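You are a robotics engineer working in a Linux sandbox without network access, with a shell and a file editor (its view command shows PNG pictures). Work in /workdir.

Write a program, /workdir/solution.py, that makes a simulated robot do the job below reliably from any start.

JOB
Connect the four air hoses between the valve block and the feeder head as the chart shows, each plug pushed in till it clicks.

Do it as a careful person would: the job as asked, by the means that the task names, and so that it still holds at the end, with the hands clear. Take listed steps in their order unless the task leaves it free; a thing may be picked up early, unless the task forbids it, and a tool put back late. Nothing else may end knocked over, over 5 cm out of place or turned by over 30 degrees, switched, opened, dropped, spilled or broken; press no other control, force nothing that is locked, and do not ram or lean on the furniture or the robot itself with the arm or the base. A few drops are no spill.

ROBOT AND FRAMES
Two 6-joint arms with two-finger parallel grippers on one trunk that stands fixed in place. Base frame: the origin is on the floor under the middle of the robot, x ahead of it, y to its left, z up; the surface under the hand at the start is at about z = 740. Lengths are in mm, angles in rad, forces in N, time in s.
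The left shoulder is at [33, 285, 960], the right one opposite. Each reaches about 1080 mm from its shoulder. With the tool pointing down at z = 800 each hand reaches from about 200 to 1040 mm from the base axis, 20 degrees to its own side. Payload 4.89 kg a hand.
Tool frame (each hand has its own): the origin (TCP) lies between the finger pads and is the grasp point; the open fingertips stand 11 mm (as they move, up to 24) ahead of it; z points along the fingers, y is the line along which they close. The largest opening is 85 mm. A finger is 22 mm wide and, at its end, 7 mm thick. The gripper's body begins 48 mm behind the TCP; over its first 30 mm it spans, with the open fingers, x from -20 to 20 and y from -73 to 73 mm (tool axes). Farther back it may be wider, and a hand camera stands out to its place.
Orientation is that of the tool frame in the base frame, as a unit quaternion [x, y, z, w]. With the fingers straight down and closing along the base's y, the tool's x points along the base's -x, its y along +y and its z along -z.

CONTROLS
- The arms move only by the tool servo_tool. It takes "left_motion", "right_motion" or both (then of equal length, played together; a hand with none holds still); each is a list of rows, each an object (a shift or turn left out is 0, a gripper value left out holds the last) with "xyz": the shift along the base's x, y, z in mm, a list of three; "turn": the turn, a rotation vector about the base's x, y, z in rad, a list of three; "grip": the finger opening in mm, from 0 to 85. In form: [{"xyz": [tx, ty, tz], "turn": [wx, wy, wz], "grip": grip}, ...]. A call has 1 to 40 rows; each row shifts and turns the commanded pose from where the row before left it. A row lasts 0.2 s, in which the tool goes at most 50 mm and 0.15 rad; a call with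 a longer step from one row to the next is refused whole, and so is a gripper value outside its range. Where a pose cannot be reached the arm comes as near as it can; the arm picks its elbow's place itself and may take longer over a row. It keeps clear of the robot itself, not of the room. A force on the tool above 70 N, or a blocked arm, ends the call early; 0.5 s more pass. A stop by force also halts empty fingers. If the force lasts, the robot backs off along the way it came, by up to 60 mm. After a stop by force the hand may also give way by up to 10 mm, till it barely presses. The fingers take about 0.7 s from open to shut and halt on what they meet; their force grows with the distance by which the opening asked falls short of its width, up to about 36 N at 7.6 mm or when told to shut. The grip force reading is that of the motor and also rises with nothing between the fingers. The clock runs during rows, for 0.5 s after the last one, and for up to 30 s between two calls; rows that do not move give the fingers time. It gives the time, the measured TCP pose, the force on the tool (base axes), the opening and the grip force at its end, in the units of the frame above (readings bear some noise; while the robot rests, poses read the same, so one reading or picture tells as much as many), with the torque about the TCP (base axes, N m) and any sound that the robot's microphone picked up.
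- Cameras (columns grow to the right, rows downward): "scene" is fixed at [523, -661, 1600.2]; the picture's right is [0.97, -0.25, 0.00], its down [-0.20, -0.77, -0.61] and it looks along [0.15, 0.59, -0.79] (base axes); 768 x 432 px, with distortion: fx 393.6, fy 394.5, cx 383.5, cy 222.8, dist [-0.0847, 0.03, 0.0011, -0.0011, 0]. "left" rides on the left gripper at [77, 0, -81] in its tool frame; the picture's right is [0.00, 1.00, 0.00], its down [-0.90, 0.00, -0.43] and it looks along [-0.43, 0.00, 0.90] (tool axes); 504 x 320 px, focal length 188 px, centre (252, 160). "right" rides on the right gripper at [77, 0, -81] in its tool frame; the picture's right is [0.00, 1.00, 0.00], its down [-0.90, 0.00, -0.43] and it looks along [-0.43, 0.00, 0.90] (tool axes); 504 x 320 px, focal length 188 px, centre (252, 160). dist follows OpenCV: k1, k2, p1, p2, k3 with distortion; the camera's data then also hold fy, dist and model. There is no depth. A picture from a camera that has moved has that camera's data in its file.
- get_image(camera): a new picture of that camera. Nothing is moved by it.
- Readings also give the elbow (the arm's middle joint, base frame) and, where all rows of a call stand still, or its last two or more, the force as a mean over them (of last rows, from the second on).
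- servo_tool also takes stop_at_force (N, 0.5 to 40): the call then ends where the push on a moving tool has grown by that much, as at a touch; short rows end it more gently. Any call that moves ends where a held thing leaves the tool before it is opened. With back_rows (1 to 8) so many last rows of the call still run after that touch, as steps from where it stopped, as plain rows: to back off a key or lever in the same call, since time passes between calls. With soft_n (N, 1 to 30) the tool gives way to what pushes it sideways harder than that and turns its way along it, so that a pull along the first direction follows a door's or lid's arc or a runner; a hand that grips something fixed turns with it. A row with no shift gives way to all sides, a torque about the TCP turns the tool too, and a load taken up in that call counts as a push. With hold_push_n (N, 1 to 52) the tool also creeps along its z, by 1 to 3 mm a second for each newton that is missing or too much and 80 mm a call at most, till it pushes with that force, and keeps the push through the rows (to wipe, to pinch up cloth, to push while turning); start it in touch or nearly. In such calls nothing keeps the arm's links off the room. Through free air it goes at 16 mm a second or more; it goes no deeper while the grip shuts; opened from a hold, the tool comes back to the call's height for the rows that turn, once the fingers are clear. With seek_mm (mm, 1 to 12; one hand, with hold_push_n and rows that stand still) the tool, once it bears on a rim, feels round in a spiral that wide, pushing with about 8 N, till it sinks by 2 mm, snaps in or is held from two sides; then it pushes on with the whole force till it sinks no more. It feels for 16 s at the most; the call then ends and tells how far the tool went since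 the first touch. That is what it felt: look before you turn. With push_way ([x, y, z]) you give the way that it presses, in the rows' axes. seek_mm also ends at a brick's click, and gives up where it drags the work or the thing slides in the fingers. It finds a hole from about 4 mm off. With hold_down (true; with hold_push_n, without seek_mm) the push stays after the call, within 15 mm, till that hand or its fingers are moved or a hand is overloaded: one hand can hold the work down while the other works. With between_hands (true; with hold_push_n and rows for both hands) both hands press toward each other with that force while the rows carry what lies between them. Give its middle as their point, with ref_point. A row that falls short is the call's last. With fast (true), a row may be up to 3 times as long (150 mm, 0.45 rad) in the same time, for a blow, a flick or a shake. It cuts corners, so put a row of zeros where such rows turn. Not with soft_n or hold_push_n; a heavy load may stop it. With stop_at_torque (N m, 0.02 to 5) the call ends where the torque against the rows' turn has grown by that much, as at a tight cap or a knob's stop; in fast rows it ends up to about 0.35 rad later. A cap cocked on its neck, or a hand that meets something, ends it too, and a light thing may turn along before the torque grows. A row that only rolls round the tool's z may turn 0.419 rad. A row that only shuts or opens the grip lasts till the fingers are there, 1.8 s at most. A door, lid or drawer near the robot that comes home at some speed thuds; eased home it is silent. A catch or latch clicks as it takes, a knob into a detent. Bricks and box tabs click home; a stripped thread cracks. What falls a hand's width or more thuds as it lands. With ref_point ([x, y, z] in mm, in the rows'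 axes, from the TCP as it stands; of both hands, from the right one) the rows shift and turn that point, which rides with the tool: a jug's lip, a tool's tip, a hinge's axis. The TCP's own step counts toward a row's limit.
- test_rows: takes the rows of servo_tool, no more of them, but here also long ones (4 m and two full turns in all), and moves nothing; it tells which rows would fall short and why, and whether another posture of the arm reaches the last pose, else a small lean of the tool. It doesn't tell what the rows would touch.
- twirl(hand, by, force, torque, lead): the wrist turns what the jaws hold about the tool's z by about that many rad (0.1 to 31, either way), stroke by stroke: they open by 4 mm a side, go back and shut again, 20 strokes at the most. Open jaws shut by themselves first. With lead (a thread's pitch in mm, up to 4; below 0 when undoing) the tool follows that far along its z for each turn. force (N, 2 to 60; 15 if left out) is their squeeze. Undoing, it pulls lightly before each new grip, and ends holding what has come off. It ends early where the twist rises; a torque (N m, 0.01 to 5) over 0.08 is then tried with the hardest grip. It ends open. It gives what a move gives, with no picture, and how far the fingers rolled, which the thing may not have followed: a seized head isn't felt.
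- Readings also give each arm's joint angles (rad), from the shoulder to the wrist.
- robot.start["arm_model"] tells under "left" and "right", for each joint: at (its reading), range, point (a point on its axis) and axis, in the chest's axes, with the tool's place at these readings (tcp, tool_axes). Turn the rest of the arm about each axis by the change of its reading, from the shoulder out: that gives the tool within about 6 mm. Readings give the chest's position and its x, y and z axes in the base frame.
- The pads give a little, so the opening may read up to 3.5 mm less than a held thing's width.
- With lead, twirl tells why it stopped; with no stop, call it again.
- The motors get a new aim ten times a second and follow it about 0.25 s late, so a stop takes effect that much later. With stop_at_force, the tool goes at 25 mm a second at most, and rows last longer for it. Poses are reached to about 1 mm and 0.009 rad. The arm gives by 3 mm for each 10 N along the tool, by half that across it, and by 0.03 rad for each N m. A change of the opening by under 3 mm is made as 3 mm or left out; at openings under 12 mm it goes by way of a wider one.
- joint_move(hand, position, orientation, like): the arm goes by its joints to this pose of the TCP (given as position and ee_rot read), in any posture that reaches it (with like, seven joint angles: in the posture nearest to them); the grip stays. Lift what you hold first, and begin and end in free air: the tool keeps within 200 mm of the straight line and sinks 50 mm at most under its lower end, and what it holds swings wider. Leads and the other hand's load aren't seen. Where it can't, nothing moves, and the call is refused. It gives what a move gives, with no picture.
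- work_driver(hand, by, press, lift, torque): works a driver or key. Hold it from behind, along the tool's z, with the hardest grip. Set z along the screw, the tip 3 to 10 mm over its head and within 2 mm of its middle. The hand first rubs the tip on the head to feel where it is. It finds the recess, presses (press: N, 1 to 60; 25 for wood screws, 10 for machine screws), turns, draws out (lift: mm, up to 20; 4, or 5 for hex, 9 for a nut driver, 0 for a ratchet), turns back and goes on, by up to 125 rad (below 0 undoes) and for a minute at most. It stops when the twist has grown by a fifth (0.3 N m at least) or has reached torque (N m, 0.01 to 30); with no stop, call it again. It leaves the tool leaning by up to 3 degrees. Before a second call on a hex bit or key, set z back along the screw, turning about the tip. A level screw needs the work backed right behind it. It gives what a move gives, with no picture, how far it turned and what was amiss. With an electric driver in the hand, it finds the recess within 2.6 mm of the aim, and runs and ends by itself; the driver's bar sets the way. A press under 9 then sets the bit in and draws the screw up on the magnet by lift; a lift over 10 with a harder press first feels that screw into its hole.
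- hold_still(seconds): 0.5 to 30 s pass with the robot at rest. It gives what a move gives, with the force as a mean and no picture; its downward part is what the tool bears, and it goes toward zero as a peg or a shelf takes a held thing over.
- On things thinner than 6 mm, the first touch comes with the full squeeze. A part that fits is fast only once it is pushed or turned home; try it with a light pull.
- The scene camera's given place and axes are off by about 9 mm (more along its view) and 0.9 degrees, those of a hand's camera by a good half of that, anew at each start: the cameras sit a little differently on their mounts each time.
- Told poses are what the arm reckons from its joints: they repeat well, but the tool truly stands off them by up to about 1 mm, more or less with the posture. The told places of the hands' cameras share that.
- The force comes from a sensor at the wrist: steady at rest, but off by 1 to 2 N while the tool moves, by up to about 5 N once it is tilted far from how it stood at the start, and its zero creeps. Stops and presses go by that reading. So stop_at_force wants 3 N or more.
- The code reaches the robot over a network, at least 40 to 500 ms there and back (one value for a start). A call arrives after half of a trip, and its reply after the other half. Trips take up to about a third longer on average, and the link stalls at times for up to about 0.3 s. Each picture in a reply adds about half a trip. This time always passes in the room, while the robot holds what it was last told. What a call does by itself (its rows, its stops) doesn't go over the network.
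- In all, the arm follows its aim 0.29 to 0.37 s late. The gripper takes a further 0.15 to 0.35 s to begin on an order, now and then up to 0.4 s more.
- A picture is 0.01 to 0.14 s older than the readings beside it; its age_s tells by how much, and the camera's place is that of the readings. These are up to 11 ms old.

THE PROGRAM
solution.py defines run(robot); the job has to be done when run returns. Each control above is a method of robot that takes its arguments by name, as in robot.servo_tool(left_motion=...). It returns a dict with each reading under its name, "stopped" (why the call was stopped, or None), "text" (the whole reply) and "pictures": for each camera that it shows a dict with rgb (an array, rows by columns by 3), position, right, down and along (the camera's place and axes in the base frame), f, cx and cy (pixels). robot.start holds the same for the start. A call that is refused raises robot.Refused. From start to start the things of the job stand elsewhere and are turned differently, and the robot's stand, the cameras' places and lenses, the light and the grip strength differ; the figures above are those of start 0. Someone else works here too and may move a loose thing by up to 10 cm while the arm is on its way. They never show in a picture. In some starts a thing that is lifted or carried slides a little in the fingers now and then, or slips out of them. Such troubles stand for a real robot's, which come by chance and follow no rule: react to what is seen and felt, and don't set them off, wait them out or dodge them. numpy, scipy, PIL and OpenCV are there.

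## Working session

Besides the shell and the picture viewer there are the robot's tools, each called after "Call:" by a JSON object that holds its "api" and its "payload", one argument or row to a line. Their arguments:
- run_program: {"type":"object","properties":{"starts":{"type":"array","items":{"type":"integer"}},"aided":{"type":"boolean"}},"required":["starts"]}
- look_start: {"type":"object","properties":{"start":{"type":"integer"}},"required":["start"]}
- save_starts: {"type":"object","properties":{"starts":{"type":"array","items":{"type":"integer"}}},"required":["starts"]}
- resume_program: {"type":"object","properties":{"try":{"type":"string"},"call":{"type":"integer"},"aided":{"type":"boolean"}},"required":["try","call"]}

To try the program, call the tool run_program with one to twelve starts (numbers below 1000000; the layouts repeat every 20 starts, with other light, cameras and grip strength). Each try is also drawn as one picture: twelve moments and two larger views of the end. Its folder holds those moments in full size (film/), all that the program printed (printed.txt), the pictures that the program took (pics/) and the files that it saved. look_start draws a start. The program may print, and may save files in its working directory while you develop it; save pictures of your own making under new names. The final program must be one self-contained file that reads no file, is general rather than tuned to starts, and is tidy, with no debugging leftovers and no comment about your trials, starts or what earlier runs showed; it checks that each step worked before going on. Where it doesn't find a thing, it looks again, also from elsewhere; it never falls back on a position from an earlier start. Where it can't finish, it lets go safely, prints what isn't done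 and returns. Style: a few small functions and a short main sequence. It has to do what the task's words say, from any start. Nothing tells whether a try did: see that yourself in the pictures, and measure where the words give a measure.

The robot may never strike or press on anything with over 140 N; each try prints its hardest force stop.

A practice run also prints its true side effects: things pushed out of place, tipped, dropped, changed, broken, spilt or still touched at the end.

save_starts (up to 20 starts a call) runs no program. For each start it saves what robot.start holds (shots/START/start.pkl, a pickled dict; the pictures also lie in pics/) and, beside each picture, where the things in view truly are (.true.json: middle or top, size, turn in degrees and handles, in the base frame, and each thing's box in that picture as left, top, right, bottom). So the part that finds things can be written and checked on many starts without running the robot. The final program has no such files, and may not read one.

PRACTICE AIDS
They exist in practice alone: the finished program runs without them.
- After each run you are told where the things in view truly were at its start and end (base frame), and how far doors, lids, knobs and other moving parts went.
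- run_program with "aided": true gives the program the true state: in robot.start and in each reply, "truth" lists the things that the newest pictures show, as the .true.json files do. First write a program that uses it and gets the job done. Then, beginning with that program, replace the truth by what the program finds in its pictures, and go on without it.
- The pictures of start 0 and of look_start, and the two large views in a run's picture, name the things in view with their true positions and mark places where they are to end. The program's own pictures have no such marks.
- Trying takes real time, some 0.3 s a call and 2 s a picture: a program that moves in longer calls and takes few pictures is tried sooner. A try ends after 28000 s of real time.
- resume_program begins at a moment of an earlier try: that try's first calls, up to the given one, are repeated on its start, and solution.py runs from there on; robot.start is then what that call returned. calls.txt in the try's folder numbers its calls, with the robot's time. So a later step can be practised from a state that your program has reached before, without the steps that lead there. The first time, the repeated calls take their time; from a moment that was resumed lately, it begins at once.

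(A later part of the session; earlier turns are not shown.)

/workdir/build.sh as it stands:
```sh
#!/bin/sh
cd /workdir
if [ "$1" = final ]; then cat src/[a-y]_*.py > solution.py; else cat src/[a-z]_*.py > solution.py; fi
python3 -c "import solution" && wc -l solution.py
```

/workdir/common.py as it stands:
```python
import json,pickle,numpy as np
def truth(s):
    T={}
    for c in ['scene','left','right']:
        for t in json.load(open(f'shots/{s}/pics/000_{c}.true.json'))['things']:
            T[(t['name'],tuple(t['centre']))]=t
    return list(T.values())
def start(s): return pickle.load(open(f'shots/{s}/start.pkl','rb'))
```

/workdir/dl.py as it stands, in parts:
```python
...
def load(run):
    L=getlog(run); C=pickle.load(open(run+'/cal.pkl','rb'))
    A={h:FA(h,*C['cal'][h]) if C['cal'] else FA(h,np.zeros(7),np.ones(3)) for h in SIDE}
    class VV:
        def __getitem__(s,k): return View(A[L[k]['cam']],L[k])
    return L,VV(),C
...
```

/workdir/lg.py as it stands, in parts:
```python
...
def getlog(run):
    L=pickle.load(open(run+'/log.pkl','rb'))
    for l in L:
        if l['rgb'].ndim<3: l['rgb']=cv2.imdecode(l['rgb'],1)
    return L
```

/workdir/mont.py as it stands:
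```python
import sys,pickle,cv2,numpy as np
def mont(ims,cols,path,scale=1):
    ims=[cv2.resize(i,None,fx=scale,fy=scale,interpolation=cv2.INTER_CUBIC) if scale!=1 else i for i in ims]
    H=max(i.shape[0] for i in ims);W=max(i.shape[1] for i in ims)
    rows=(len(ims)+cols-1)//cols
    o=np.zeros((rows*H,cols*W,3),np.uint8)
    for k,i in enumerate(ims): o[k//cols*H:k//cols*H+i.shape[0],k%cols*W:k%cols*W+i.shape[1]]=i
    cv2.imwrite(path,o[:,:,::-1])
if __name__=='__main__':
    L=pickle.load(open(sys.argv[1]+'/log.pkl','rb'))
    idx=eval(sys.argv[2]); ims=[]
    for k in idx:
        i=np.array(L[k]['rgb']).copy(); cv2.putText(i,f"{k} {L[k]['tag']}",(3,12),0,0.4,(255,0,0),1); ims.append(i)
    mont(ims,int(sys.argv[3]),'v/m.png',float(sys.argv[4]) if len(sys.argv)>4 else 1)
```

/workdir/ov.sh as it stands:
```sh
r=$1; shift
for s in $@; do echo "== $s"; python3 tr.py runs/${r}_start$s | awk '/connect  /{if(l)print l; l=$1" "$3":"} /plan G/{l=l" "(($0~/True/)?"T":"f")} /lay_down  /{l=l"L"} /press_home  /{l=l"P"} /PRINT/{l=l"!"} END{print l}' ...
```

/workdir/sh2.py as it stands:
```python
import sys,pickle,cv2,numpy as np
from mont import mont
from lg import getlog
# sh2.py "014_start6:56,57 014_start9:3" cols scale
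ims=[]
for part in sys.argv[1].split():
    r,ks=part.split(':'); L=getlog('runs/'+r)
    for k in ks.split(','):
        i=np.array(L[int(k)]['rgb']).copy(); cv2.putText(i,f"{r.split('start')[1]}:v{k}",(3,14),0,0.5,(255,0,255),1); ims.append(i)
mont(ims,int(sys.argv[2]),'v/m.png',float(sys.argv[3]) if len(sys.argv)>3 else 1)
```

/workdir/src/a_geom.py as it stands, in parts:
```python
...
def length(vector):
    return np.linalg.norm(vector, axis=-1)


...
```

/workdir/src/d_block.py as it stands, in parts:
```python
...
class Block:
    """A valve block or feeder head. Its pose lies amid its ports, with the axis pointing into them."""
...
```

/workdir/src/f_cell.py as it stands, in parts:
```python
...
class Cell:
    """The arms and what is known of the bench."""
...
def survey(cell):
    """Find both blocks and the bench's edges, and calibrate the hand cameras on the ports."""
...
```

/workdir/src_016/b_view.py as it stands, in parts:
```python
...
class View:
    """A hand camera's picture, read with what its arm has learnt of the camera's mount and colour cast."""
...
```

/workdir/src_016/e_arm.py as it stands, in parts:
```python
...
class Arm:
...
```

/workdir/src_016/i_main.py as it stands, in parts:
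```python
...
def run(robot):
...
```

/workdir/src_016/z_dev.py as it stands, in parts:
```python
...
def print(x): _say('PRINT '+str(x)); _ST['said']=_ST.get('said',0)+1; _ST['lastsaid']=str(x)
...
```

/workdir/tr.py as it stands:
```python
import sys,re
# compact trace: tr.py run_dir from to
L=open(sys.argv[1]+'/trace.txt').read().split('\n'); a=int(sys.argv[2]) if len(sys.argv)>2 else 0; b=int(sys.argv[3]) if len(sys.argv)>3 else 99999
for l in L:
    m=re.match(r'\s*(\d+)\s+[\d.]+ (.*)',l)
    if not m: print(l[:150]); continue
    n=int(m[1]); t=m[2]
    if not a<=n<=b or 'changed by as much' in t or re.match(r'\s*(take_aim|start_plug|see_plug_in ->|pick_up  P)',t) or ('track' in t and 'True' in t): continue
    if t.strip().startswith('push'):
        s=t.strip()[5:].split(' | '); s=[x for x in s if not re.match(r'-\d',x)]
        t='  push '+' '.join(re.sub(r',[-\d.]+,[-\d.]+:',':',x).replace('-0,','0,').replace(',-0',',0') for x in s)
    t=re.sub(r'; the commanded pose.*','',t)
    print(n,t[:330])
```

```bash
cd /workdir && ./build.sh && diff <(cat src_016/[a-z]_*.py) <(cat src/[a-z]_*.py); nproc; free -g
```

```text
1238 solution.py
4a5
> from collections import Counter
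381a383,388
> def settle(block, views):
>     """A row of rings also fits one port further on. Give the block the place at which most rings show."""
>     rows = [Block([*block.pose.at([0, step * PORT_PITCH, 0]), block.pose.yaw]) for step in (0, 1, -1)]
>     return max(rows, key=lambda row: len(sightings(views, row, 16)))
> 
> 
648,649c655,657
<     seen = adjust(blocks, views, (16, 6, 3), cell.arms)
<     if min(sum(sighting[1] is block for sighting in seen) for block in blocks) < 12:
---
>     blocks = [settle(block, views) for block in blocks]
>     seen = Counter((block, spot[1]) for _, block, spot, _ in adjust(blocks, views, (16, 6, 3), cell.arms))
>     if min(seen[ring] for ring in product(blocks, Block.ACROSS)) < 2:
851c859
<     grasp.true &= abs(early) < 1.8 and abs(plug.point[2] - height) < 3 and pitch < LEAN and 13.5 < arm.width < 15.8
---
>     grasp.true &= abs(early) < 2.6 and abs(plug.point[2] - height) < 3 and pitch < LEAN and 13.5 < arm.width < 15.8
946c954
<     rest, clicks = arm.force, arm.clicks
---
>     rest, clicks, mouth = arm.force, arm.clicks, 0.0
949c957,960
<         if arm.clicks > clicks or offset[0] > deepest or -load[0] > (force if offset[0] > 3.5 else 9):
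---
>         if load[0] < -3:  # after an early touch the depth counts from there
>             mouth = min(mouth, offset[0])
>         depth = offset[0] - mouth
>         if arm.clicks > clicks or offset[0] > deepest or -load[0] > np.interp(depth, [1.5, 4], [9, force]):
951c962
<         step = np.clip(0.2 * load if offset[0] > 3 or load[0] < -1.5 else -0.7 * offset, -1, 1)
---
>         step = np.clip(0.2 * load if depth > 3 or load[0] < -1.5 else -0.7 * offset, -1, 1)
955c966
<     return offset, load
---
>     return np.array([depth, *offset[1:]]), load
973c984,986
<     if offset[0] <= 5:
---
>     port.clicked = arm.clicks > clicks
>     if not port.clicked and (offset[0] <= 5 or load[0] > -3):
>         arm.shift(-(offset[0] + 15) * hole.axis, rows=3)
976d988
<     port.clicked = arm.clicks > clicks
999c1011
<     if plug.score < 0.5:
---
>     if plug.score < 0.62:
1045a1058,1059
>     if not port.clicked:
>         raise Setback("the plug has not clicked")
2
               total        used        free      shared  buff/cache   available
Mem:               3           0           3           0           0           3
Swap:              0           0           0
```

```bash
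cd /workdir && cat caps.py lg.py | head -60; cat dl.py | head -5; ls -la dl.py; ls runs/017_start210
```

```text
from dl import *
from common import start,truth
import lay
class R:
    start=start(0)
def spheres(arm,pose):
    turn,end=arm.forearm(pose); s=arm.side; l=left_of(turn); u=heading(turn); B=arm.shoulder
    d=min(length(end),816.9); a=np.arccos((425**2+d*d-392**2)/(2*425*d)); e=np.arctan2(end[2],end@u)+a
    el=B+425*heading(turn,e); w1=B+end; w2=w1-134*s*l; w3=pose.at([0,0,-242])
    segs=[(B-138*s*l,el-138*s*l,50),(el-150*s*l,el-20*s*l,57),(el-7*s*l,w1-7*s*l,38),(w1+10*s*l,w2,40),(w2-0.3*(w3-w2),w3,40),(pose.at([0,0,-272]),pose.at([0,0,-90]),40),
          (pose.at([0,-35,-70]),pose.at([0,35,-70]),24),(pose.at([0,0,-60]),pose.at([0,0,10]),15),(pose.at([40,0,-100]),pose.at([85,0,-92]),22)]
    return np.vstack([np.c_[np.linspace(p,q,10),np.full(10,r)] for p,q,r in segs])
def gap(a,pa,b,pb):
    A,B=spheres(a,pa),spheres(b,pb); D=length(A[:,None,:3]-B[None,:,:3])-A[:,None,3]-B[None,:,3]
    i,j=np.unravel_index(D.argmin(),D.shape); return D.min(),i//10,j//10
def line(arm,p,q,n=14):
    return [Pose(x,tool_axes(*a)) for x,a in zip(np.linspace(p.point,q.point,n),np.linspace(arm.angles(p),arm.angles(q),n))]
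def cell_of(s):
    c=Cell(R); B=lay.layouts()[s]; c.blocks=[Block([B[k][0],B[k][1],PORT_Z,B[k][2]]) for k in 'vf']; return c
def pusher(port,roll=0):
    f=tool_axes(port.pose.yaw,roll,LEAN); return Pose(port.pose.at([-45,0,-2])-GRIP*f[:,2],f)
if __name__=='__main__':
    for s,k in((1,0),(5,3),(2,3)):
        c=cell_of(s); port=Port('x','red',c.blocks[0],k); L,Rr=c.arms; P=pusher(port); br=brace_pose(c,L,port)
        gate,home=(Pose(np.array([x,y,1060.]),tool_axes(0)) for x,y in((410,270),(370,460)))
        up=br.raised(130).shifted(0,0,-60); out=br.raised(100); out=out.raised(940-out.point[2])
        for n,(a,b) in dict(hg=(home,gate),gu=(gate,up),down=(up,br),og=(out,gate),hu=(home,up),old=(Pose(np.array([430,450,1080.]),tool_axes(0)),br.raised(160).shifted(0,0,-80))).items():
            print(s,n,min(gap(L,p,Rr,P) for p in line(L,a,b)))
import pickle,cv2
def getlog(run):
    L=pickle.load(open(run+'/log.pkl','rb'))
    for l in L:
        if l['rgb'].ndim<3: l['rgb']=cv2.imdecode(l['rgb'],1)
    return L
import pickle,glob,sys,re
exec(''.join(open(f).read() for f in sorted(glob.glob('/workdir/src/[a-y]_*.py'))))
from mont import mont
from lg import getlog
np.set_printoptions(precision=1,suppress=True,linewidth=170)
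-rw-r--r-- 1 agent agent 1029 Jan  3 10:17 dl.py
cal.pkl
calls.txt
film
film.png
log.pkl
pics
printed.txt
solution.py
trace.txt
```

```bash
cd /workdir && cat > t16.py <<'E'
from caps import *
import dl,time
# survey regression from logged pictures
def replay(run):
    L=getlog(run); it=iter(L)
    dl.Arm.fly=dl.Arm.move=dl.Arm.park=lambda *a,**k:None
    def look(self):
        l=next(it); assert l['cam']==self.name; return View(self,l)
    dl.Arm.look=look
    keep={}
    old=dl.adjust
    def adj(*a):
        r=old(*a); keep['seen']=r; keep['b']=a[0]; return r
    dl.adjust=adj
    c=Cell(R); t=time.time()
    try: survey(c); ok='ok'
    except Setback as e: ok=str(e)
    dl.adjust=old
    n=Counter((b,s[1]) for _,b,s,_ in keep['seen'])
    C=pickle.load(open(run+'/cal.pkl','rb'))
    print(run[5:],ok,[[n[b,a] for a in Block.ACROSS] for b in keep['b']],[round(float(length(b.place[:2]-p[:2])),1) for b,(p,f) in zip(c.blocks,C['blocks'])],round(time.time()-t,1),flush=True)
for r in sys.argv[1:]:
    for d in sorted(glob.glob(f'runs/{r}*')): replay(d)
E
(python3 t16.py 017 > /tmp/a.txt 2>&1 &  python3 t16.py 016 > /tmp/b.txt 2>&1; wait); cat /tmp/a.txt /tmp/b.txt
```

```text
017_start200 ok [[8, 8, 10, 10], [10, 9, 8, 7]] [0.0, 0.0] 2.3
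017_start201 ok [[7, 8, 9, 10], [10, 9, 8, 7]] [0.0, 0.0] 3.3
017_start202 ok [[6, 8, 9, 10], [10, 10, 9, 8]] [0.0, 0.0] 2.2
017_start205 ok [[8, 9, 9, 8], [9, 8, 6, 6]] [0.0, 0.0] 2.6
017_start206 ok [[6, 8, 9, 10], [9, 10, 9, 8]] [0.0, 0.0] 2.8
017_start208 ok [[6, 7, 8, 8], [9, 9, 8, 7]] [0.0, 0.0] 2.2
017_start209 ok [[8, 8, 9, 10], [10, 9, 8, 7]] [0.0, 0.0] 4.1
017_start210 ok [[5, 5, 5, 5], [6, 6, 7, 5]] [0.0, 46.0] 1.7
017_start214 ok [[6, 6, 8, 9], [9, 9, 8, 7]] [0.0, 0.0] 2.2
017_start217 ok [[8, 9, 10, 10], [10, 10, 9, 8]] [0.0, 0.0] 2.3
017_start218 ok [[7, 8, 9, 10], [10, 9, 8, 7]] [0.0, 0.0] 2.9
017_start219 ok [[6, 7, 8, 10], [10, 10, 8, 7]] [0.0, 0.0] 2.6
016_start103 ok [[6, 6, 9, 10], [9, 9, 9, 6]] [0.0, 0.0] 2.4
016_start104 ok [[6, 7, 7, 8], [8, 9, 8, 7]] [0.0, 0.0] 1.9
016_start107 ok [[7, 7, 9, 10], [9, 9, 9, 8]] [0.0, 0.0] 1.9
016_start108 ok [[7, 7, 8, 8], [9, 9, 7, 6]] [0.0, 0.0] 1.7
016_start111 ok [[7, 7, 8, 8], [10, 8, 7, 6]] [0.0, 0.0] 2.3
016_start112 ok [[7, 7, 8, 8], [9, 9, 8, 7]] [0.0, 0.1] 2.2
016_start113 ok [[4, 7, 8, 8], [8, 9, 7, 7]] [0.1, 0.0] 2.2
016_start114 ok [[6, 6, 8, 10], [9, 9, 8, 8]] [0.1, 0.0] 2.9
016_start115 ok [[6, 6, 8, 8], [8, 8, 7, 7]] [0.0, 0.0] 2.7
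016_start116 ok [[6, 6, 7, 9], [8, 9, 9, 8]] [0.0, 0.0] 2.2
016_start117 ok [[8, 9, 10, 10], [10, 10, 9, 8]] [0.0, 0.0] 2.6
016_start119 ok [[6, 8, 10, 10], [10, 9, 8, 7]] [0.0, 0.0] 2.5
```

```bash
cd /workdir && sh ov.sh 017 200 201 202 205 206 208 209 210 214 217 218 219; sh ov.sh 016 103 104 107 108 111 112 113 114 115 116 117 119 | tr '\n' ' ' | sed 's/==/\n==/g'
```

```text
== 200
28 red: T T
121 green: T fL T
241 blue: TP TP
402 yellow: T T!
== 201
28 red: TP fL T
188 green: T TL TL T
346 blue: T T
435 yellow: TP T!L fL TL fL T!L fL T!L fL T!L T!L T!L fL
1591 yellow: TP!
== 202
28 red: T T
119 green: T T
211 blue: T T
316 yellow: TP TP!
== 205
28 red: T T
117 green: T fL T
233 blue: T T
338 yellow: T T!
== 206
28 red: TP TL TP
222 green: T T
316 blue: T fL TP
462 yellow: T TP!
== 208
28 red: T T
118 green: T! fL TP
303 blue: T T
395 yellow: TP f! f! fL fL TP!
== 209
28 red: TP T
151 green: fL T fL fL fL fL fL!! fL!! fL!
529 blue: T T
618 yellow: T T
726 green: fL fL fL fL fL fL fL fL f! f! f! f! fL fL
1179 green: f! fL TP
1317 yellow:!
== 210
28 red: T TL T
162 green: T fL T
278 blue: T TPPPPPPPPPPPP
831 yellow: fL T T
960 blue: fL TPPPPPPPPPPPP
1511 blue: fL TPPPPPPPPPPPP
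2040 yellow:!
== 214
28 red: T TL T
161 green: T T
253 blue: TL TP T
400 yellow: T TP!
== 217
28 red: fL T fL TP
203 green: TP f! fL fL T
419 blue: TP T
566 yellow: TP T!
== 218
28 red: T fL T
157 green: T T
260 blue: T T
350 yellow: fL T T!
== 219
28 red: T T
129 green: T T
224 blue: TP T
347 yellow: fL T T!

== 103 28 red: T T 119 green: T fL TP 266 blue: TP T 392 yellow: T T! 
== 104 28 red: T! T TP 191 green: TP fL T 391 blue: TP T 514 yellow: fL T T! 
== 107 28 red: TP fL TP 207 green: T T 301 blue: TP TP 461 yellow: T TP! 
== 108 28 red: T T 120 green: T fL fL TP 295 blue: T T 389 yellow: T f f f! fL f! fL TP! 
== 111 28 red: T T 118 green: T T 208 blue: TP T 333 yellow: T TP! 
== 112 28 red: TP T 218 green: TP TP 373 blue: T T 464 yellow: TP T! T! 
== 113 28 red: T T 119 green: T T 210 blue: TP T 327 yellow: T TP! 
== 114 28 red: T T 121 green: T T 220 blue: T TP 347 yellow: T TP! 
== 115 28 red: TP T 153 green: T T 247 blue: TP T 374 yellow: T! T TP! 
== 116 28 red: TP fL T 179 green: T T! T 309 blue: T T 402 yellow: T T! 
== 117 28 red: fL T TL T 187 green: T T! T! fL fL fL TP 461 blue: T T 554 yellow: T T! 
== 119 28 red: T!L T T 162 green: T TP 287 blue: T TP!P!P!P!P!P!P!P!P!P!P!P! 632 yellow: T T 736 blue:P!P!P!P!P!P!P!P!P!P!P!P!P!P! 1031 blue:P!P!P!P!P!P!P!P!P!P!P!P!P!P! 1311 yellow:! 
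```

```bash
cd /workdir && python3 tr.py runs/017_start209 | grep -v "^[0-9]* *fit\|touch_down\|push " | cut -c1-170 | sed -n 1,110p
```

```text
28 survey [B(611.6,200.0,787.4 y7.7) B(599.7,-20.5,787.7 y-27.4)][[497.38, 672.01] [497.38, -521.44]][[-1.555, -1.968, 3.749, -0.001, -0.004, 0.001, 0.002, 0.96, 1.0, 1.0
28 connect  red
39  pick_up   red@CARRY
39   plan G(left [-64.0, 0.0, 15.0] o24.0 True w85.1) at [-2.0, -0.0, -0.0] dyaw 0 hose8
47  pick_up -> G(left [-64.0, 0.0, 15.0] o24.0 True w14.8)
47  bring_to  left red@CARRY
72  press_home  red@CARRY
87   hold_block right 3
118  pick_up   red@1
118   plan G(left [5.0, 0.0, 15.0] o24.0 True w85.1) at [-3.0, -0.0, 0.0] dyaw 0 hose6
126  pick_up -> G(left [5.0, 0.0, 15.0] o24.0 True w14.8)
126  bring_to  left red@1
151 connect  green
162  pick_up   green@4
162   plan G(left [110.0, 0.0, -0.0] o24.0 False w85.1) at [-40.0, 1.0, -4.0] dyaw -2 hose8
169  pick_up -> G(left [110.0, 0.0, -0.0] o24.0 False w3.9)
169  lay_down  left green arr
170   free_spot -> P(448.2,41.1,756.4 y112.4 p-2.4 s0.00)
187  pick_up   green@4
187   plan G(left [117.0, 0.0, 15.0] o24.0 True w26.0) at [-3.0, 0.0, 0.0] dyaw -0 hose8
196  pick_up -> G(left [117.0, 0.0, 15.0] o24.0 True w14.8)
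196  bring_to  left green@4
232  pick_up   green@BLOW
232   plan G(left [35.0, 0.0, -0.0] o24.0 False w85.1) at [-40.0, 1.0, -0.0] dyaw -4 hose5
239  pick_up -> G(left [35.0, 0.0, -0.0] o24.0 False w3.9)
239  lay_down  left green arr
240   free_spot -> P(583.8,77.8,757.1 y39.1 p3.6 s0.00)
256  pick_up   green@BLOW
256   plan G(right [-3.0, 0.0, -0.0] o24.0 False w84.8) at [-103.0, 29.0, 3.0] dyaw -27 hose5
264  pick_up -> G(right [-3.0, 0.0, -0.0] o24.0 False w3.9)
264  lay_down  right green arr
265   free_spot -> P(497.7,17.1,757.0 y23.9 p3.3 s0.00)
266     . right [485.9, 45.0, 779.3] F[2.3, -0.9, 1.9] w3.9 stopped in row 2 (right hand): GUARD
283  pick_up   green@BLOW
283   plan G(right [4.0, 0.0, -0.0] o24.0 False w26.0) at [-75.0, 14.0, -1.0] dyaw -22 hose7
291  pick_up -> G(right [4.0, 0.0, -0.0] o24.0 False w4.5)
291  lay_down  right green arr
292   free_spot -> P(495.9,22.4,757.8 y26.6 p2.1 s0.00)
293     . right [523.1, 39.7, 774.3] F[-1.1, 0.4, -0.1] w4.5 stopped in row 1 (right hand): GUARD
310  pick_up   green@BLOW
310   plan G(left [-22.0, 0.0, -0.0] o31.5 False w85.1) at [-58.0, 8.0, -0.0] dyaw -46 hose5
317  pick_up -> G(left [-22.0, 0.0, -0.0] o31.5 False w4.5)
317  lay_down  left green arr
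318   free_spot -> P(507.9,-11.0,756.8 y24.7 p2.3 s0.00)
319     . left [518.3, 22.4, 774.5] F[-1.9, 0.4, -0.6] w4.5 stopped in row 3 (left hand): GUARD
342  pick_up   green@BLOW
342   plan G(right [-14.0, 0.0, -0.0] o24.0 False w84.8) at [-72.0, 7.0, 2.0] dyaw -8 hose4
349  pick_up -> G(right [-14.0, 0.0, -0.0] o24.0 False w4.5)
349  lay_down  right green arr
350   free_spot -> P(514.2,-26.5,756.7 y-5.2 p4.0 s0.00)
351     . right [504.5, 24.9, 774.0] F[-2.1, 0.9, 0.3] w4.5 stopped in row 2 (right hand): GUARD
367  pick_up   green@BLOW
367    !! plan_grasp: there is no room for the fingers at the plug
367   !! pick_up: there is no room for the fingers at the plug
367  PRINT green hose: there is no room for the fingers at the plug
367  let_go  green
375  inspect B(612.1,200.0,787.3 y7.8) {0, 3}
382  inspect B(600.9,-20.6,787.5 y-27.9) {1}
392  pick_up   green@BLOW
392    !! plan_grasp: there is no room for the fingers at the plug
392   !! pick_up: there is no room for the fingers at the plug
392  PRINT green hose: there is no room for the fingers at the plug
392  let_go  green
399  inspect B(611.9,200.0,787.4 y7.8) {0, 3}
406  inspect B(601.0,-20.6,787.6 y-27.9) {1}
416  pick_up   green@BLOW
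416   plan G(right [-3.0, 0.0, -0.0] o24.0 False w84.8) at [-61.0, 6.0, -1.0] dyaw -9 hose2
423  pick_up -> G(right [-3.0, 0.0, -0.0] o24.0 False w4.5)
423  lay_down  right green arr
424   free_spot -> P(506.4,-41.8,756.6 y6.0 p1.6 s0.00)
425     . right [526.8, 22.7, 774.7] F[2.5, 0.4, -0.5] w4.5 stopped in row 2 (right hand): GUARD
441  pick_up   green@BLOW
441    !! plan_grasp: there is no room for the fingers at the plug
441   !! pick_up: there is no room for the fingers at the plug
441  PRINT green hose: there is no room for the fingers at the plug
441  let_go  green
449  inspect B(612.1,199.9,787.4 y7.8) {0, 3}
456  inspect B(601.0,-20.7,787.4 y-27.9) {1}
466  pick_up   green@BLOW
466    !! plan_grasp: there is no room for the fingers at the plug
466   !! pick_up: there is no room for the fingers at the plug
466  PRINT green hose: there is no room for the fingers at the plug
466  let_go  green
473  inspect B(611.7,200.0,787.6 y7.7) {0, 3}
480  inspect B(601.2,-20.8,787.3 y-28.0) {1}
490  pick_up   green@BLOW
490   plan G(right [-27.0, 0.0, -0.0] o31.5 False w84.8) at [-57.0, 6.0, 0.0] dyaw -39 hose3
497  pick_up -> G(right [-27.0, 0.0, -0.0] o31.5 False w3.9)
497  lay_down  right green arr
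498   free_spot -> P(512.9,-36.5,756.5 y12.2 p2.6 s0.00)
499     . right [527.3, 20.7, 773.9] F[1.1, 1.3, 0.0] w3.9 stopped in row 2 (right hand): GUARD
515  pick_up   green@BLOW
515    !! plan_grasp: there is no room for the fingers at the plug
515   !! pick_up: there is no room for the fingers at the plug
515  PRINT green hose: there is no room for the fingers at the plug
515  let_go  green
522  inspect B(611.8,199.9,787.4 y7.8) {0, 3}
529  inspect B(601.0,-20.7,787.4 y-27.9) {1}
529 connect  blue
540  pick_up   blue@3
540   plan G(left [-24.0, 0.0, 15.0] o24.0 True w85.1) at [-2.0, -0.0, -0.0] dyaw 0 hose7
548  pick_up -> G(left [-24.0, 0.0, 15.0] o24.0 True w14.8)
548  bring_to  left blue@3
585  pick_up   blue@FOOT
585   plan G(left [35.0, 0.0, 15.0] o24.0 True w85.1) at [-2.0, 0.0, -0.0] dyaw 0 hose8
593  pick_up -> G(left [35.0, 0.0, 15.0] o24.0 True w14.8)
593  bring_to  left blue@FOOT
618 connect  yellow
631  pick_up   yellow@LIFT
631   plan G(right [-21.0, 0.0, 15.0] o24.0 True w85.1) at [-3.0, -0.0, 1.0] dyaw 0 hose8
```

```bash
cd /workdir && python3 tr.py runs/017_start209 225 345 | grep "fit\|plan" | cut -c1-120; python3 sh2.py "017_start209:40,43,48,53,58,63" 3 1.0
```

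```text
226  fit [v44 v45] P(591.4,102.0,748.0 y39.2 p2.7 s0.81) moved[-0.63, 0.33, 0.64]
232  fit [v46 v47 v48] P(591.8,101.9,747.2 y39.1 p3.6 s0.80) moved[0.27, -0.32, -0.81]
232   plan G(left [35.0, 0.0, -0.0] o24.0 False w85.1) at [-40.0, 1.0, -0.0] dyaw -4 hose5
250  fit [v49 v50] P(601.7,65.7,747.7 y23.6 p2.4 s0.81) moved[-0.49, 0.66, 0.25]
256  fit [v51 v52 v53] P(601.6,65.7,747.3 y23.8 p3.3 s0.79) moved[-0.14, 0.05, -0.38]
256   plan G(right [-3.0, 0.0, -0.0] o24.0 False w84.8) at [-103.0, 29.0, 3.0] dyaw -27 hose5
277  fit [v54 v55] P(600.3,62.6,748.0 y26.6 p1.6 s0.79) moved[-2.25, 1.26, 0.57]
283  fit [v56 v57 v58] P(600.3,62.7,748.1 y26.6 p2.1 s0.78) moved[0.06, 0.09, 0.12]
283   plan G(right [4.0, 0.0, -0.0] o24.0 False w26.0) at [-75.0, 14.0, -1.0] dyaw -22 hose7
304  fit [v59 v60] P(604.3,60.8,747.3 y24.5 p1.6 s0.80) moved[-1.69, 0.02, -0.13]
310  fit [v61 v62 v63] P(604.2,60.7,747.4 y24.6 p2.3 s0.79) moved[-0.08, -0.11, 0.11]
310   plan G(left [-22.0, 0.0, -0.0] o31.5 False w85.1) at [-58.0, 8.0, -0.0] dyaw -46 hose5
335  fit [v66 v67] P(594.7,20.8,745.8 y-3.9 p3.9 s0.82) moved[-2.03, -0.03, -1.61]
342  fit [v68 v69 v70] P(594.1,21.5,747.5 y-5.2 p4.0 s0.45) moved[-0.57, 0.61, 1.76]
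342   plan G(right [-14.0, 0.0, -0.0] o24.0 False w84.8) at [-72.0, 7.0, 2.0] dyaw -8 hose4
```

View /workdir/v/m.png

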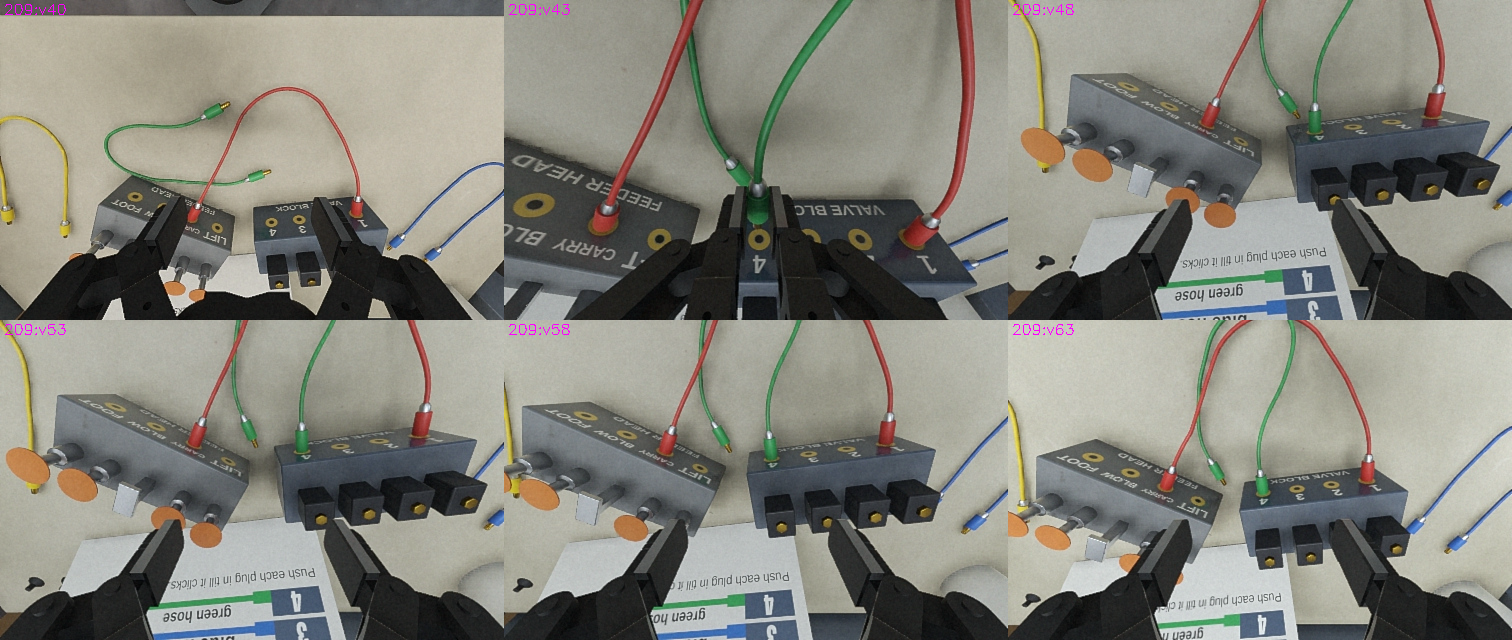

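```bash
cd /workdir && python3 tr.py runs/017_start201 435 1700 | grep -v "touch_down\|inspect\|pick_up\|let_go\|lay_down\|bring_to\|!! " | cut -c1-200 | sed -n 1,75p
```

```text
435 connect  yellow
441  fit [v81 v82] P(793.4,-210.2,746.4 y-27.9 p-0.7 s0.75) moved[-1.91, -0.03, -1.05]
441  fit [v81 v82] P(745.4,-298.4,747.3 y-28.5 p-2.6 s0.71) moved[-1.79, -0.1, -0.14]
447  fit [v83 v84 v85] P(793.3,-209.9,746.7 y-28.0 p-0.8 s0.79) moved[-0.23, 0.27, 0.35]
447   plan G(right [-28.0, 0.0, 15.0] o24.0 True w84.8) at [-3.0, -0.0, 1.0] dyaw 0 hose8
450   fit [v83 v84 v85 v86] P(793.1,-209.8,747.1 y-28.1 p-1.2 s0.78) moved[-0.17, -0.05, 0.42]
459   fit [v87] P(649.7,92.8,887.3 y-26.7 p-2.0 s0.79) moved[-2.25, -0.25, 0.05]
480   push 1.4:4,1,1 1.8:5,0,1 2.4:8,-1,1 4.8:5,0,1 5.5:8,0,1 5.9:10,0,1 6.4:13,0,2 6.9:15,0,2 7.5:17,-1,1 8.0:19,0,0 8.1:4,3,-2
483  press_home  yellow@LIFT
490    fit [v89 v90] P(686.0,99.6,788.2 y-27.1 p4.8 s0.82) moved[-0.27, 0.06, 0.52]
499   hold_block right 3
508   push 8.1:0,0,0 8.2:4,0,1 8.2:7,1,1 8.2:14,1,1 8.4:19,0,0 8.6:20,2,0 12.4:19,0,1 13.9:18,1,0snap 13.9:0,-1,-2
523  fit [v91 v92] P(584.1,-112.4,747.4 y-57.2 p-2.3 s0.84) moved[0.58, -1.02, 0.05]
523  fit [v91 v92] P(688.1,98.6,787.5 y-25.4 p-2.9 s0.81) moved[1.33, -31.52, 40.1]
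529  fit [v93 v94 v95] P(583.8,-112.5,747.2 y-56.3 p-2.9 s0.79) moved[-0.13, -0.33, -0.26]
529   plan G(left [-46.0, 0.0, 15.0] o27.0 True w23.5) at [-2.0, -0.0, 0.0] dyaw 10 hose8
533   fit [v93 v94 v95 v96] P(584.1,-112.2,747.3 y-56.8 p-2.1 s0.78) moved[-0.1, 0.45, 0.11]
541   track B(645.1,239.3,787.7 y15.0) [v97] False n=3
541   fit [v97] P(600.6,227.6,887.4 y16.6 p-1.7 s0.79) moved[-4.26, 0.2, 0.0]
553   push 
565   push 1.5:7,1,1 2.3:7,0,-1 2.8:10,2,2 2.8:1,-1,-1
573   push 
583   push 
591   push 
599   push 
607   push 
614   push 
622   push 
630   push 
638   push 
638  PRINT yellow hose: the plug does not find the hole
638    free_spot -> P(520.9,274.9,784.6 y14.8 p0.3 s0.00)
662  fit [v105 v106] P(511.9,282.5,747.0 y75.7 p-14.6 s0.83) moved[-0.72, -0.96, -0.42]
662  fit [v105 v106] P(532.4,157.0,760.8 y-77.6 p16.3 s0.53) moved[-2.43, -1.96, 13.38]
668  fit [v107 v108 v109] P(511.3,281.8,749.5 y75.5 p-14.4 s0.81) moved[-1.38, 0.41, 2.27]
668   plan G(left [85.0, 0.0, -0.0] o27.0 False w85.1) at [-1.0, -0.0, -5.0] dyaw 10 hose8
671   fit [v107 v108 v109 v110] P(511.8,281.9,748.1 y76.1 p-14.0 s0.80) moved[0.54, -0.52, -1.3]
677   free_spot -> P(496.1,305.8,757.9 y76.1 p-14.0 s0.00)
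687  fit [v111 v112] P(499.2,301.1,748.0 y83.1 p-11.4 s0.83) moved[0.2, 1.06, 0.57]
687  fit [v111 v112] P(534.1,167.0,763.7 y-77.8 p12.8 s0.53) moved[-5.88, -4.38, 16.31]
693  fit [v113 v114 v115] P(499.0,300.8,749.1 y82.9 p-11.4 s0.81) moved[-0.56, 0.14, 1.08]
693   plan G(left [83.0, 0.0, 15.0] o24.0 True w85.1) at [-2.0, 0.0, -2.0] dyaw 0 hose8
696   fit [v113 v114 v115 v116] P(499.3,300.8,748.0 y83.3 p-10.7 s0.79) moved[0.21, -0.37, -1.13]
704   fit [v117] P(599.1,227.4,887.6 y16.4 p-1.9 s0.69) moved[-6.25, 0.23, -0.02]
718   push 0.2:5,1,0 1.0:7,0,0 1.3:10,0,1 1.3:0,0,-1
732   push 1.1:2,3,-2 1.4:4,2,0 1.9:7,0,0 2.2:9,2,1 2.2:1,0,-1
735     . left [602.7, 251.8, 800.7] F[-1.5, -0.7, 0.9] w14.8 stopped in row 1 (left hand): GUARD
736    free_spot -> P(524.4,267.4,787.6 y15.4 p0.3 s0.00)
760  fit [v125 v126] P(523.6,273.4,747.5 y72.7 p-1.2 s0.76) moved[-2.71, -1.19, 0.12]
760  fit [v125 v126] P(536.8,147.2,749.4 y-81.0 p20.2 s0.55) moved[0.87, -0.95, 2.03]
766  fit [v127 v128 v129] P(523.6,273.4,747.6 y71.9 p-4.1 s0.77) moved[-0.0, -0.01, 0.13]
766   plan G(left [74.0, 0.0, -0.0] o24.0 False w85.1) at [-40.0, -1.0, -6.0] dyaw 2 hose8
774   free_spot -> P(539.7,241.3,757.6 y71.9 p-4.1 s0.00)
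784  fit [v130 v131] P(543.9,243.4,747.0 y67.8 p-7.3 s0.82) moved[-0.51, 0.35, -0.4]
784  fit [v130 v131] P(540.6,127.5,758.4 y-84.4 p11.4 s0.53) moved[-0.43, -3.84, 11.01]
790  fit [v132 v133 v134] P(543.4,243.5,748.4 y67.9 p-5.9 s0.81) moved[-0.33, 0.51, 1.37]
790   plan G(left [68.0, 0.0, 15.0] o24.0 True w85.1) at [-2.0, -0.0, -1.0] dyaw -0 hose8
793   fit [v132 v133 v134 v135] P(544.1,243.5,747.0 y68.4 p-5.8 s0.79) moved[0.37, -0.6, -1.35]
801   fit [v136] P(601.1,227.5,887.8 y16.8 p-1.5 s0.76) moved[-4.88, 0.18, -0.02]
815   push 0.9:6,0,0 2.3:6,0,0 2.7:9,1,1 2.7:2,0,-1
827   push 1.8:5,1,-1 2.4:6,0,-1 2.9:9,0,1 2.9:1,-1,0
835   push 
847   push 0.5:8,0,1 1.7:8,0,1 2.4:11,0,2 2.4:-2,-2,-1
855   push 
863   push 
871   push 
879   push 
887   push 
895   push 
903   push 
903  PRINT yellow hose: the plug does not find the hole
903    free_spot -> P(521.1,274.9,784.9 y15.3 p-0.3 s0.00)
927  fit [v144 v145] P(518.0,283.1,749.7 y70.5 p-12.8 s0.81) moved[-0.79, -0.23, 2.29]
927  fit [v144 v145] P(534.3,157.5,759.7 y-80.2 p16.6 s0.51) moved[-2.73, -2.95, 12.26]
933  fit [v146 v147 v148] P(518.5,282.9,748.1 y70.7 p-12.5 s0.79) moved[0.35, -0.54, -1.52]
```

```bash
cd /workdir && cat tr.py; awk '$1>=540 && $1<=640' runs/017_start201/trace.txt | cut -c1-330;  python3 sh2.py "017_start201:96,97,98,117,118,137" 3 1.0
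```

```text
import sys,re
# compact trace: tr.py run_dir from to
L=open(sys.argv[1]+'/trace.txt').read().split('\n'); a=int(sys.argv[2]) if len(sys.argv)>2 else 0; b=int(sys.argv[3]) if len(sys.argv)>3 else 99999
for l in L:
    m=re.match(r'\s*(\d+)\s+[\d.]+ (.*)',l)
    if not m: print(l[:150]); continue
    n=int(m[1]); t=m[2]
    if not a<=n<=b or 'changed by as much' in t or re.match(r'\s*(take_aim|start_plug|see_plug_in ->|pick_up  P)',t) or ('track' in t and 'True' in t): continue
    if t.strip().startswith('push'):
        s=t.strip()[5:].split(' | '); s=[x for x in s if not re.match(r'-\d',x)]
        t='  push '+' '.join(re.sub(r',[-\d.]+,[-\d.]+:',':',x).replace('-0,','0,').replace(',-0',',0') for x in s)
    t=re.sub(r'; the commanded pose.*','',t)
    print(n,t[:330])
 540 1001.5  take_aim left yellow@2 0.00
 541 1001.5   track B(645.1,239.3,787.7 y15.0) [v97] False n=3
 541 1001.5   fit [v97] P(600.6,227.6,887.4 y16.6 p-1.7 s0.79) moved[-4.26, 0.2, 0.0]
 544 1009.4   track B(645.1,239.2,787.8 y14.8) [v97 v98] True n=6
 544 1009.4  take_aim -> P(639.2,261.4,787.8 y14.8 p0.0 s0.00)
 544 1009.4  start_plug left yellow@2 P(639.2,261.4,787.8 y14.8 p0.0 s0.00)
 553 1022.3   push -4.4,-0.8,0.6:-0,0,0 | -3.4,0.4,1.1:2,1,1 | -3.1,0.7,1.2:6,2,3 | -1.6,0.7,1.2:4,0,1 | -0.9,0.9,0.9:6,-1,1 | -0.3,0.9,1.2:9,1,1 | -0.3,0.9,1.2:0,1,-1
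 565 1037.0   push -4.9,0.4,0.6:-0,0,0 | -3.0,0.5,-0.5:2,-0,-0 | -2.8,0.6,-0.6:4,1,1 | -1.4,0.8,-0.5:6,0,-1 | -1.2,0.8,-0.5:7,-0,-1 | 1.5,1.1,-0.8:7,1,1 | 2.3,1.0,-0.7:7,-0,-1 | 2.8,1.0,-0.7:10,2,2 | 2.8,0.9,-0.6:1,-1,-1
 573 1046.4   push -5.0,-0.2,-0.3:-0,0,0 | -5.0,-0.2,-0.3:2,1,-1 | -5.0,-0.2,-0.3:8,1,2 | -5.0,-0.1,-0.4:10,-0,1 | -5.1,-0.1,-0.2:2,-1,-2
 583 1058.5   push -4.0,-0.9,0.3:-0,0,0 | -3.5,-0.7,0.3:4,-2,2 | -1.5,-0.9,0.9:5,-1,2 | -1.5,-0.9,0.9:7,-2,2 | -0.6,-0.9,1.1:8,-1,1 | -0.0,-0.9,0.9:10,-2,2 | -0.1,-0.9,0.8:1,-1,-1
 591 1067.8   push -4.9,-0.2,-0.2:-0,0,0 | -4.9,-0.1,-0.2:4,-0,1 | -4.9,-0.2,-0.2:7,1,2 | -4.8,-0.2,-0.2:11,0,1 | -4.9,-0.1,0.5:1,0,0
 599 1077.1   push -4.7,-0.2,-0.4:-0,0,0 | -4.8,-0.2,-0.5:3,-2,-1 | -4.8,-0.3,-0.5:7,0,1 | -4.7,-0.2,-0.5:12,-1,2 | -4.7,-0.2,-0.5:1,-1,-1
 607 1086.8   push -4.8,-0.5,-0.7:-0,0,0 | -4.8,-0.4,-0.8:5,-1,1 | -4.7,-0.4,-0.9:7,0,0 | -4.8,-0.3,-0.9:10,-0,0 | -4.8,-0.3,-0.4:2,-1,-1
 614 1094.9   push -4.8,0.2,-0.2:-0,0,0 | -4.8,0.2,-0.1:5,2,-1 | -4.9,0.2,-0.1:11,1,2 | -4.9,0.3,0.1:-1,1,0
 622 1104.3   push -5.0,-0.0,-0.3:-0,0,0 | -5.0,-0.2,-0.3:3,0,1 | -5.0,-0.2,-0.3:9,0,2 | -4.9,-0.2,-0.2:11,-1,0 | -5.0,0.2,0.2:-0,0,-1
 630 1113.8   push -4.8,0.1,-0.6:-0,0,0 | -4.7,-0.0,-0.6:3,1,-1 | -4.8,-0.0,-0.7:8,1,2 | -4.7,0.1,-0.8:11,-0,0 | -4.8,0.4,-0.8:2,-0,-2
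 638 1123.2   push -4.8,-0.0,-0.2:-0,0,0 | -4.8,-0.1,-0.2:6,1,1 | -4.9,-0.2,-0.4:9,1,2 | -4.9,-0.2,-0.7:13,-0,1 | -5.0,0.1,0.0:2,-0,-1
 638 1123.2   !! start_plug: the plug does not find the hole
 638 1123.2  PRINT yellow hose: the plug does not find the hole
 638 1123.2  let_go  yellow
 638 1123.2   lay_down  left yellow
 638 1123.2    free_spot -> P(520.9,274.9,784.6 y14.8 p0.3 s0.00)
```

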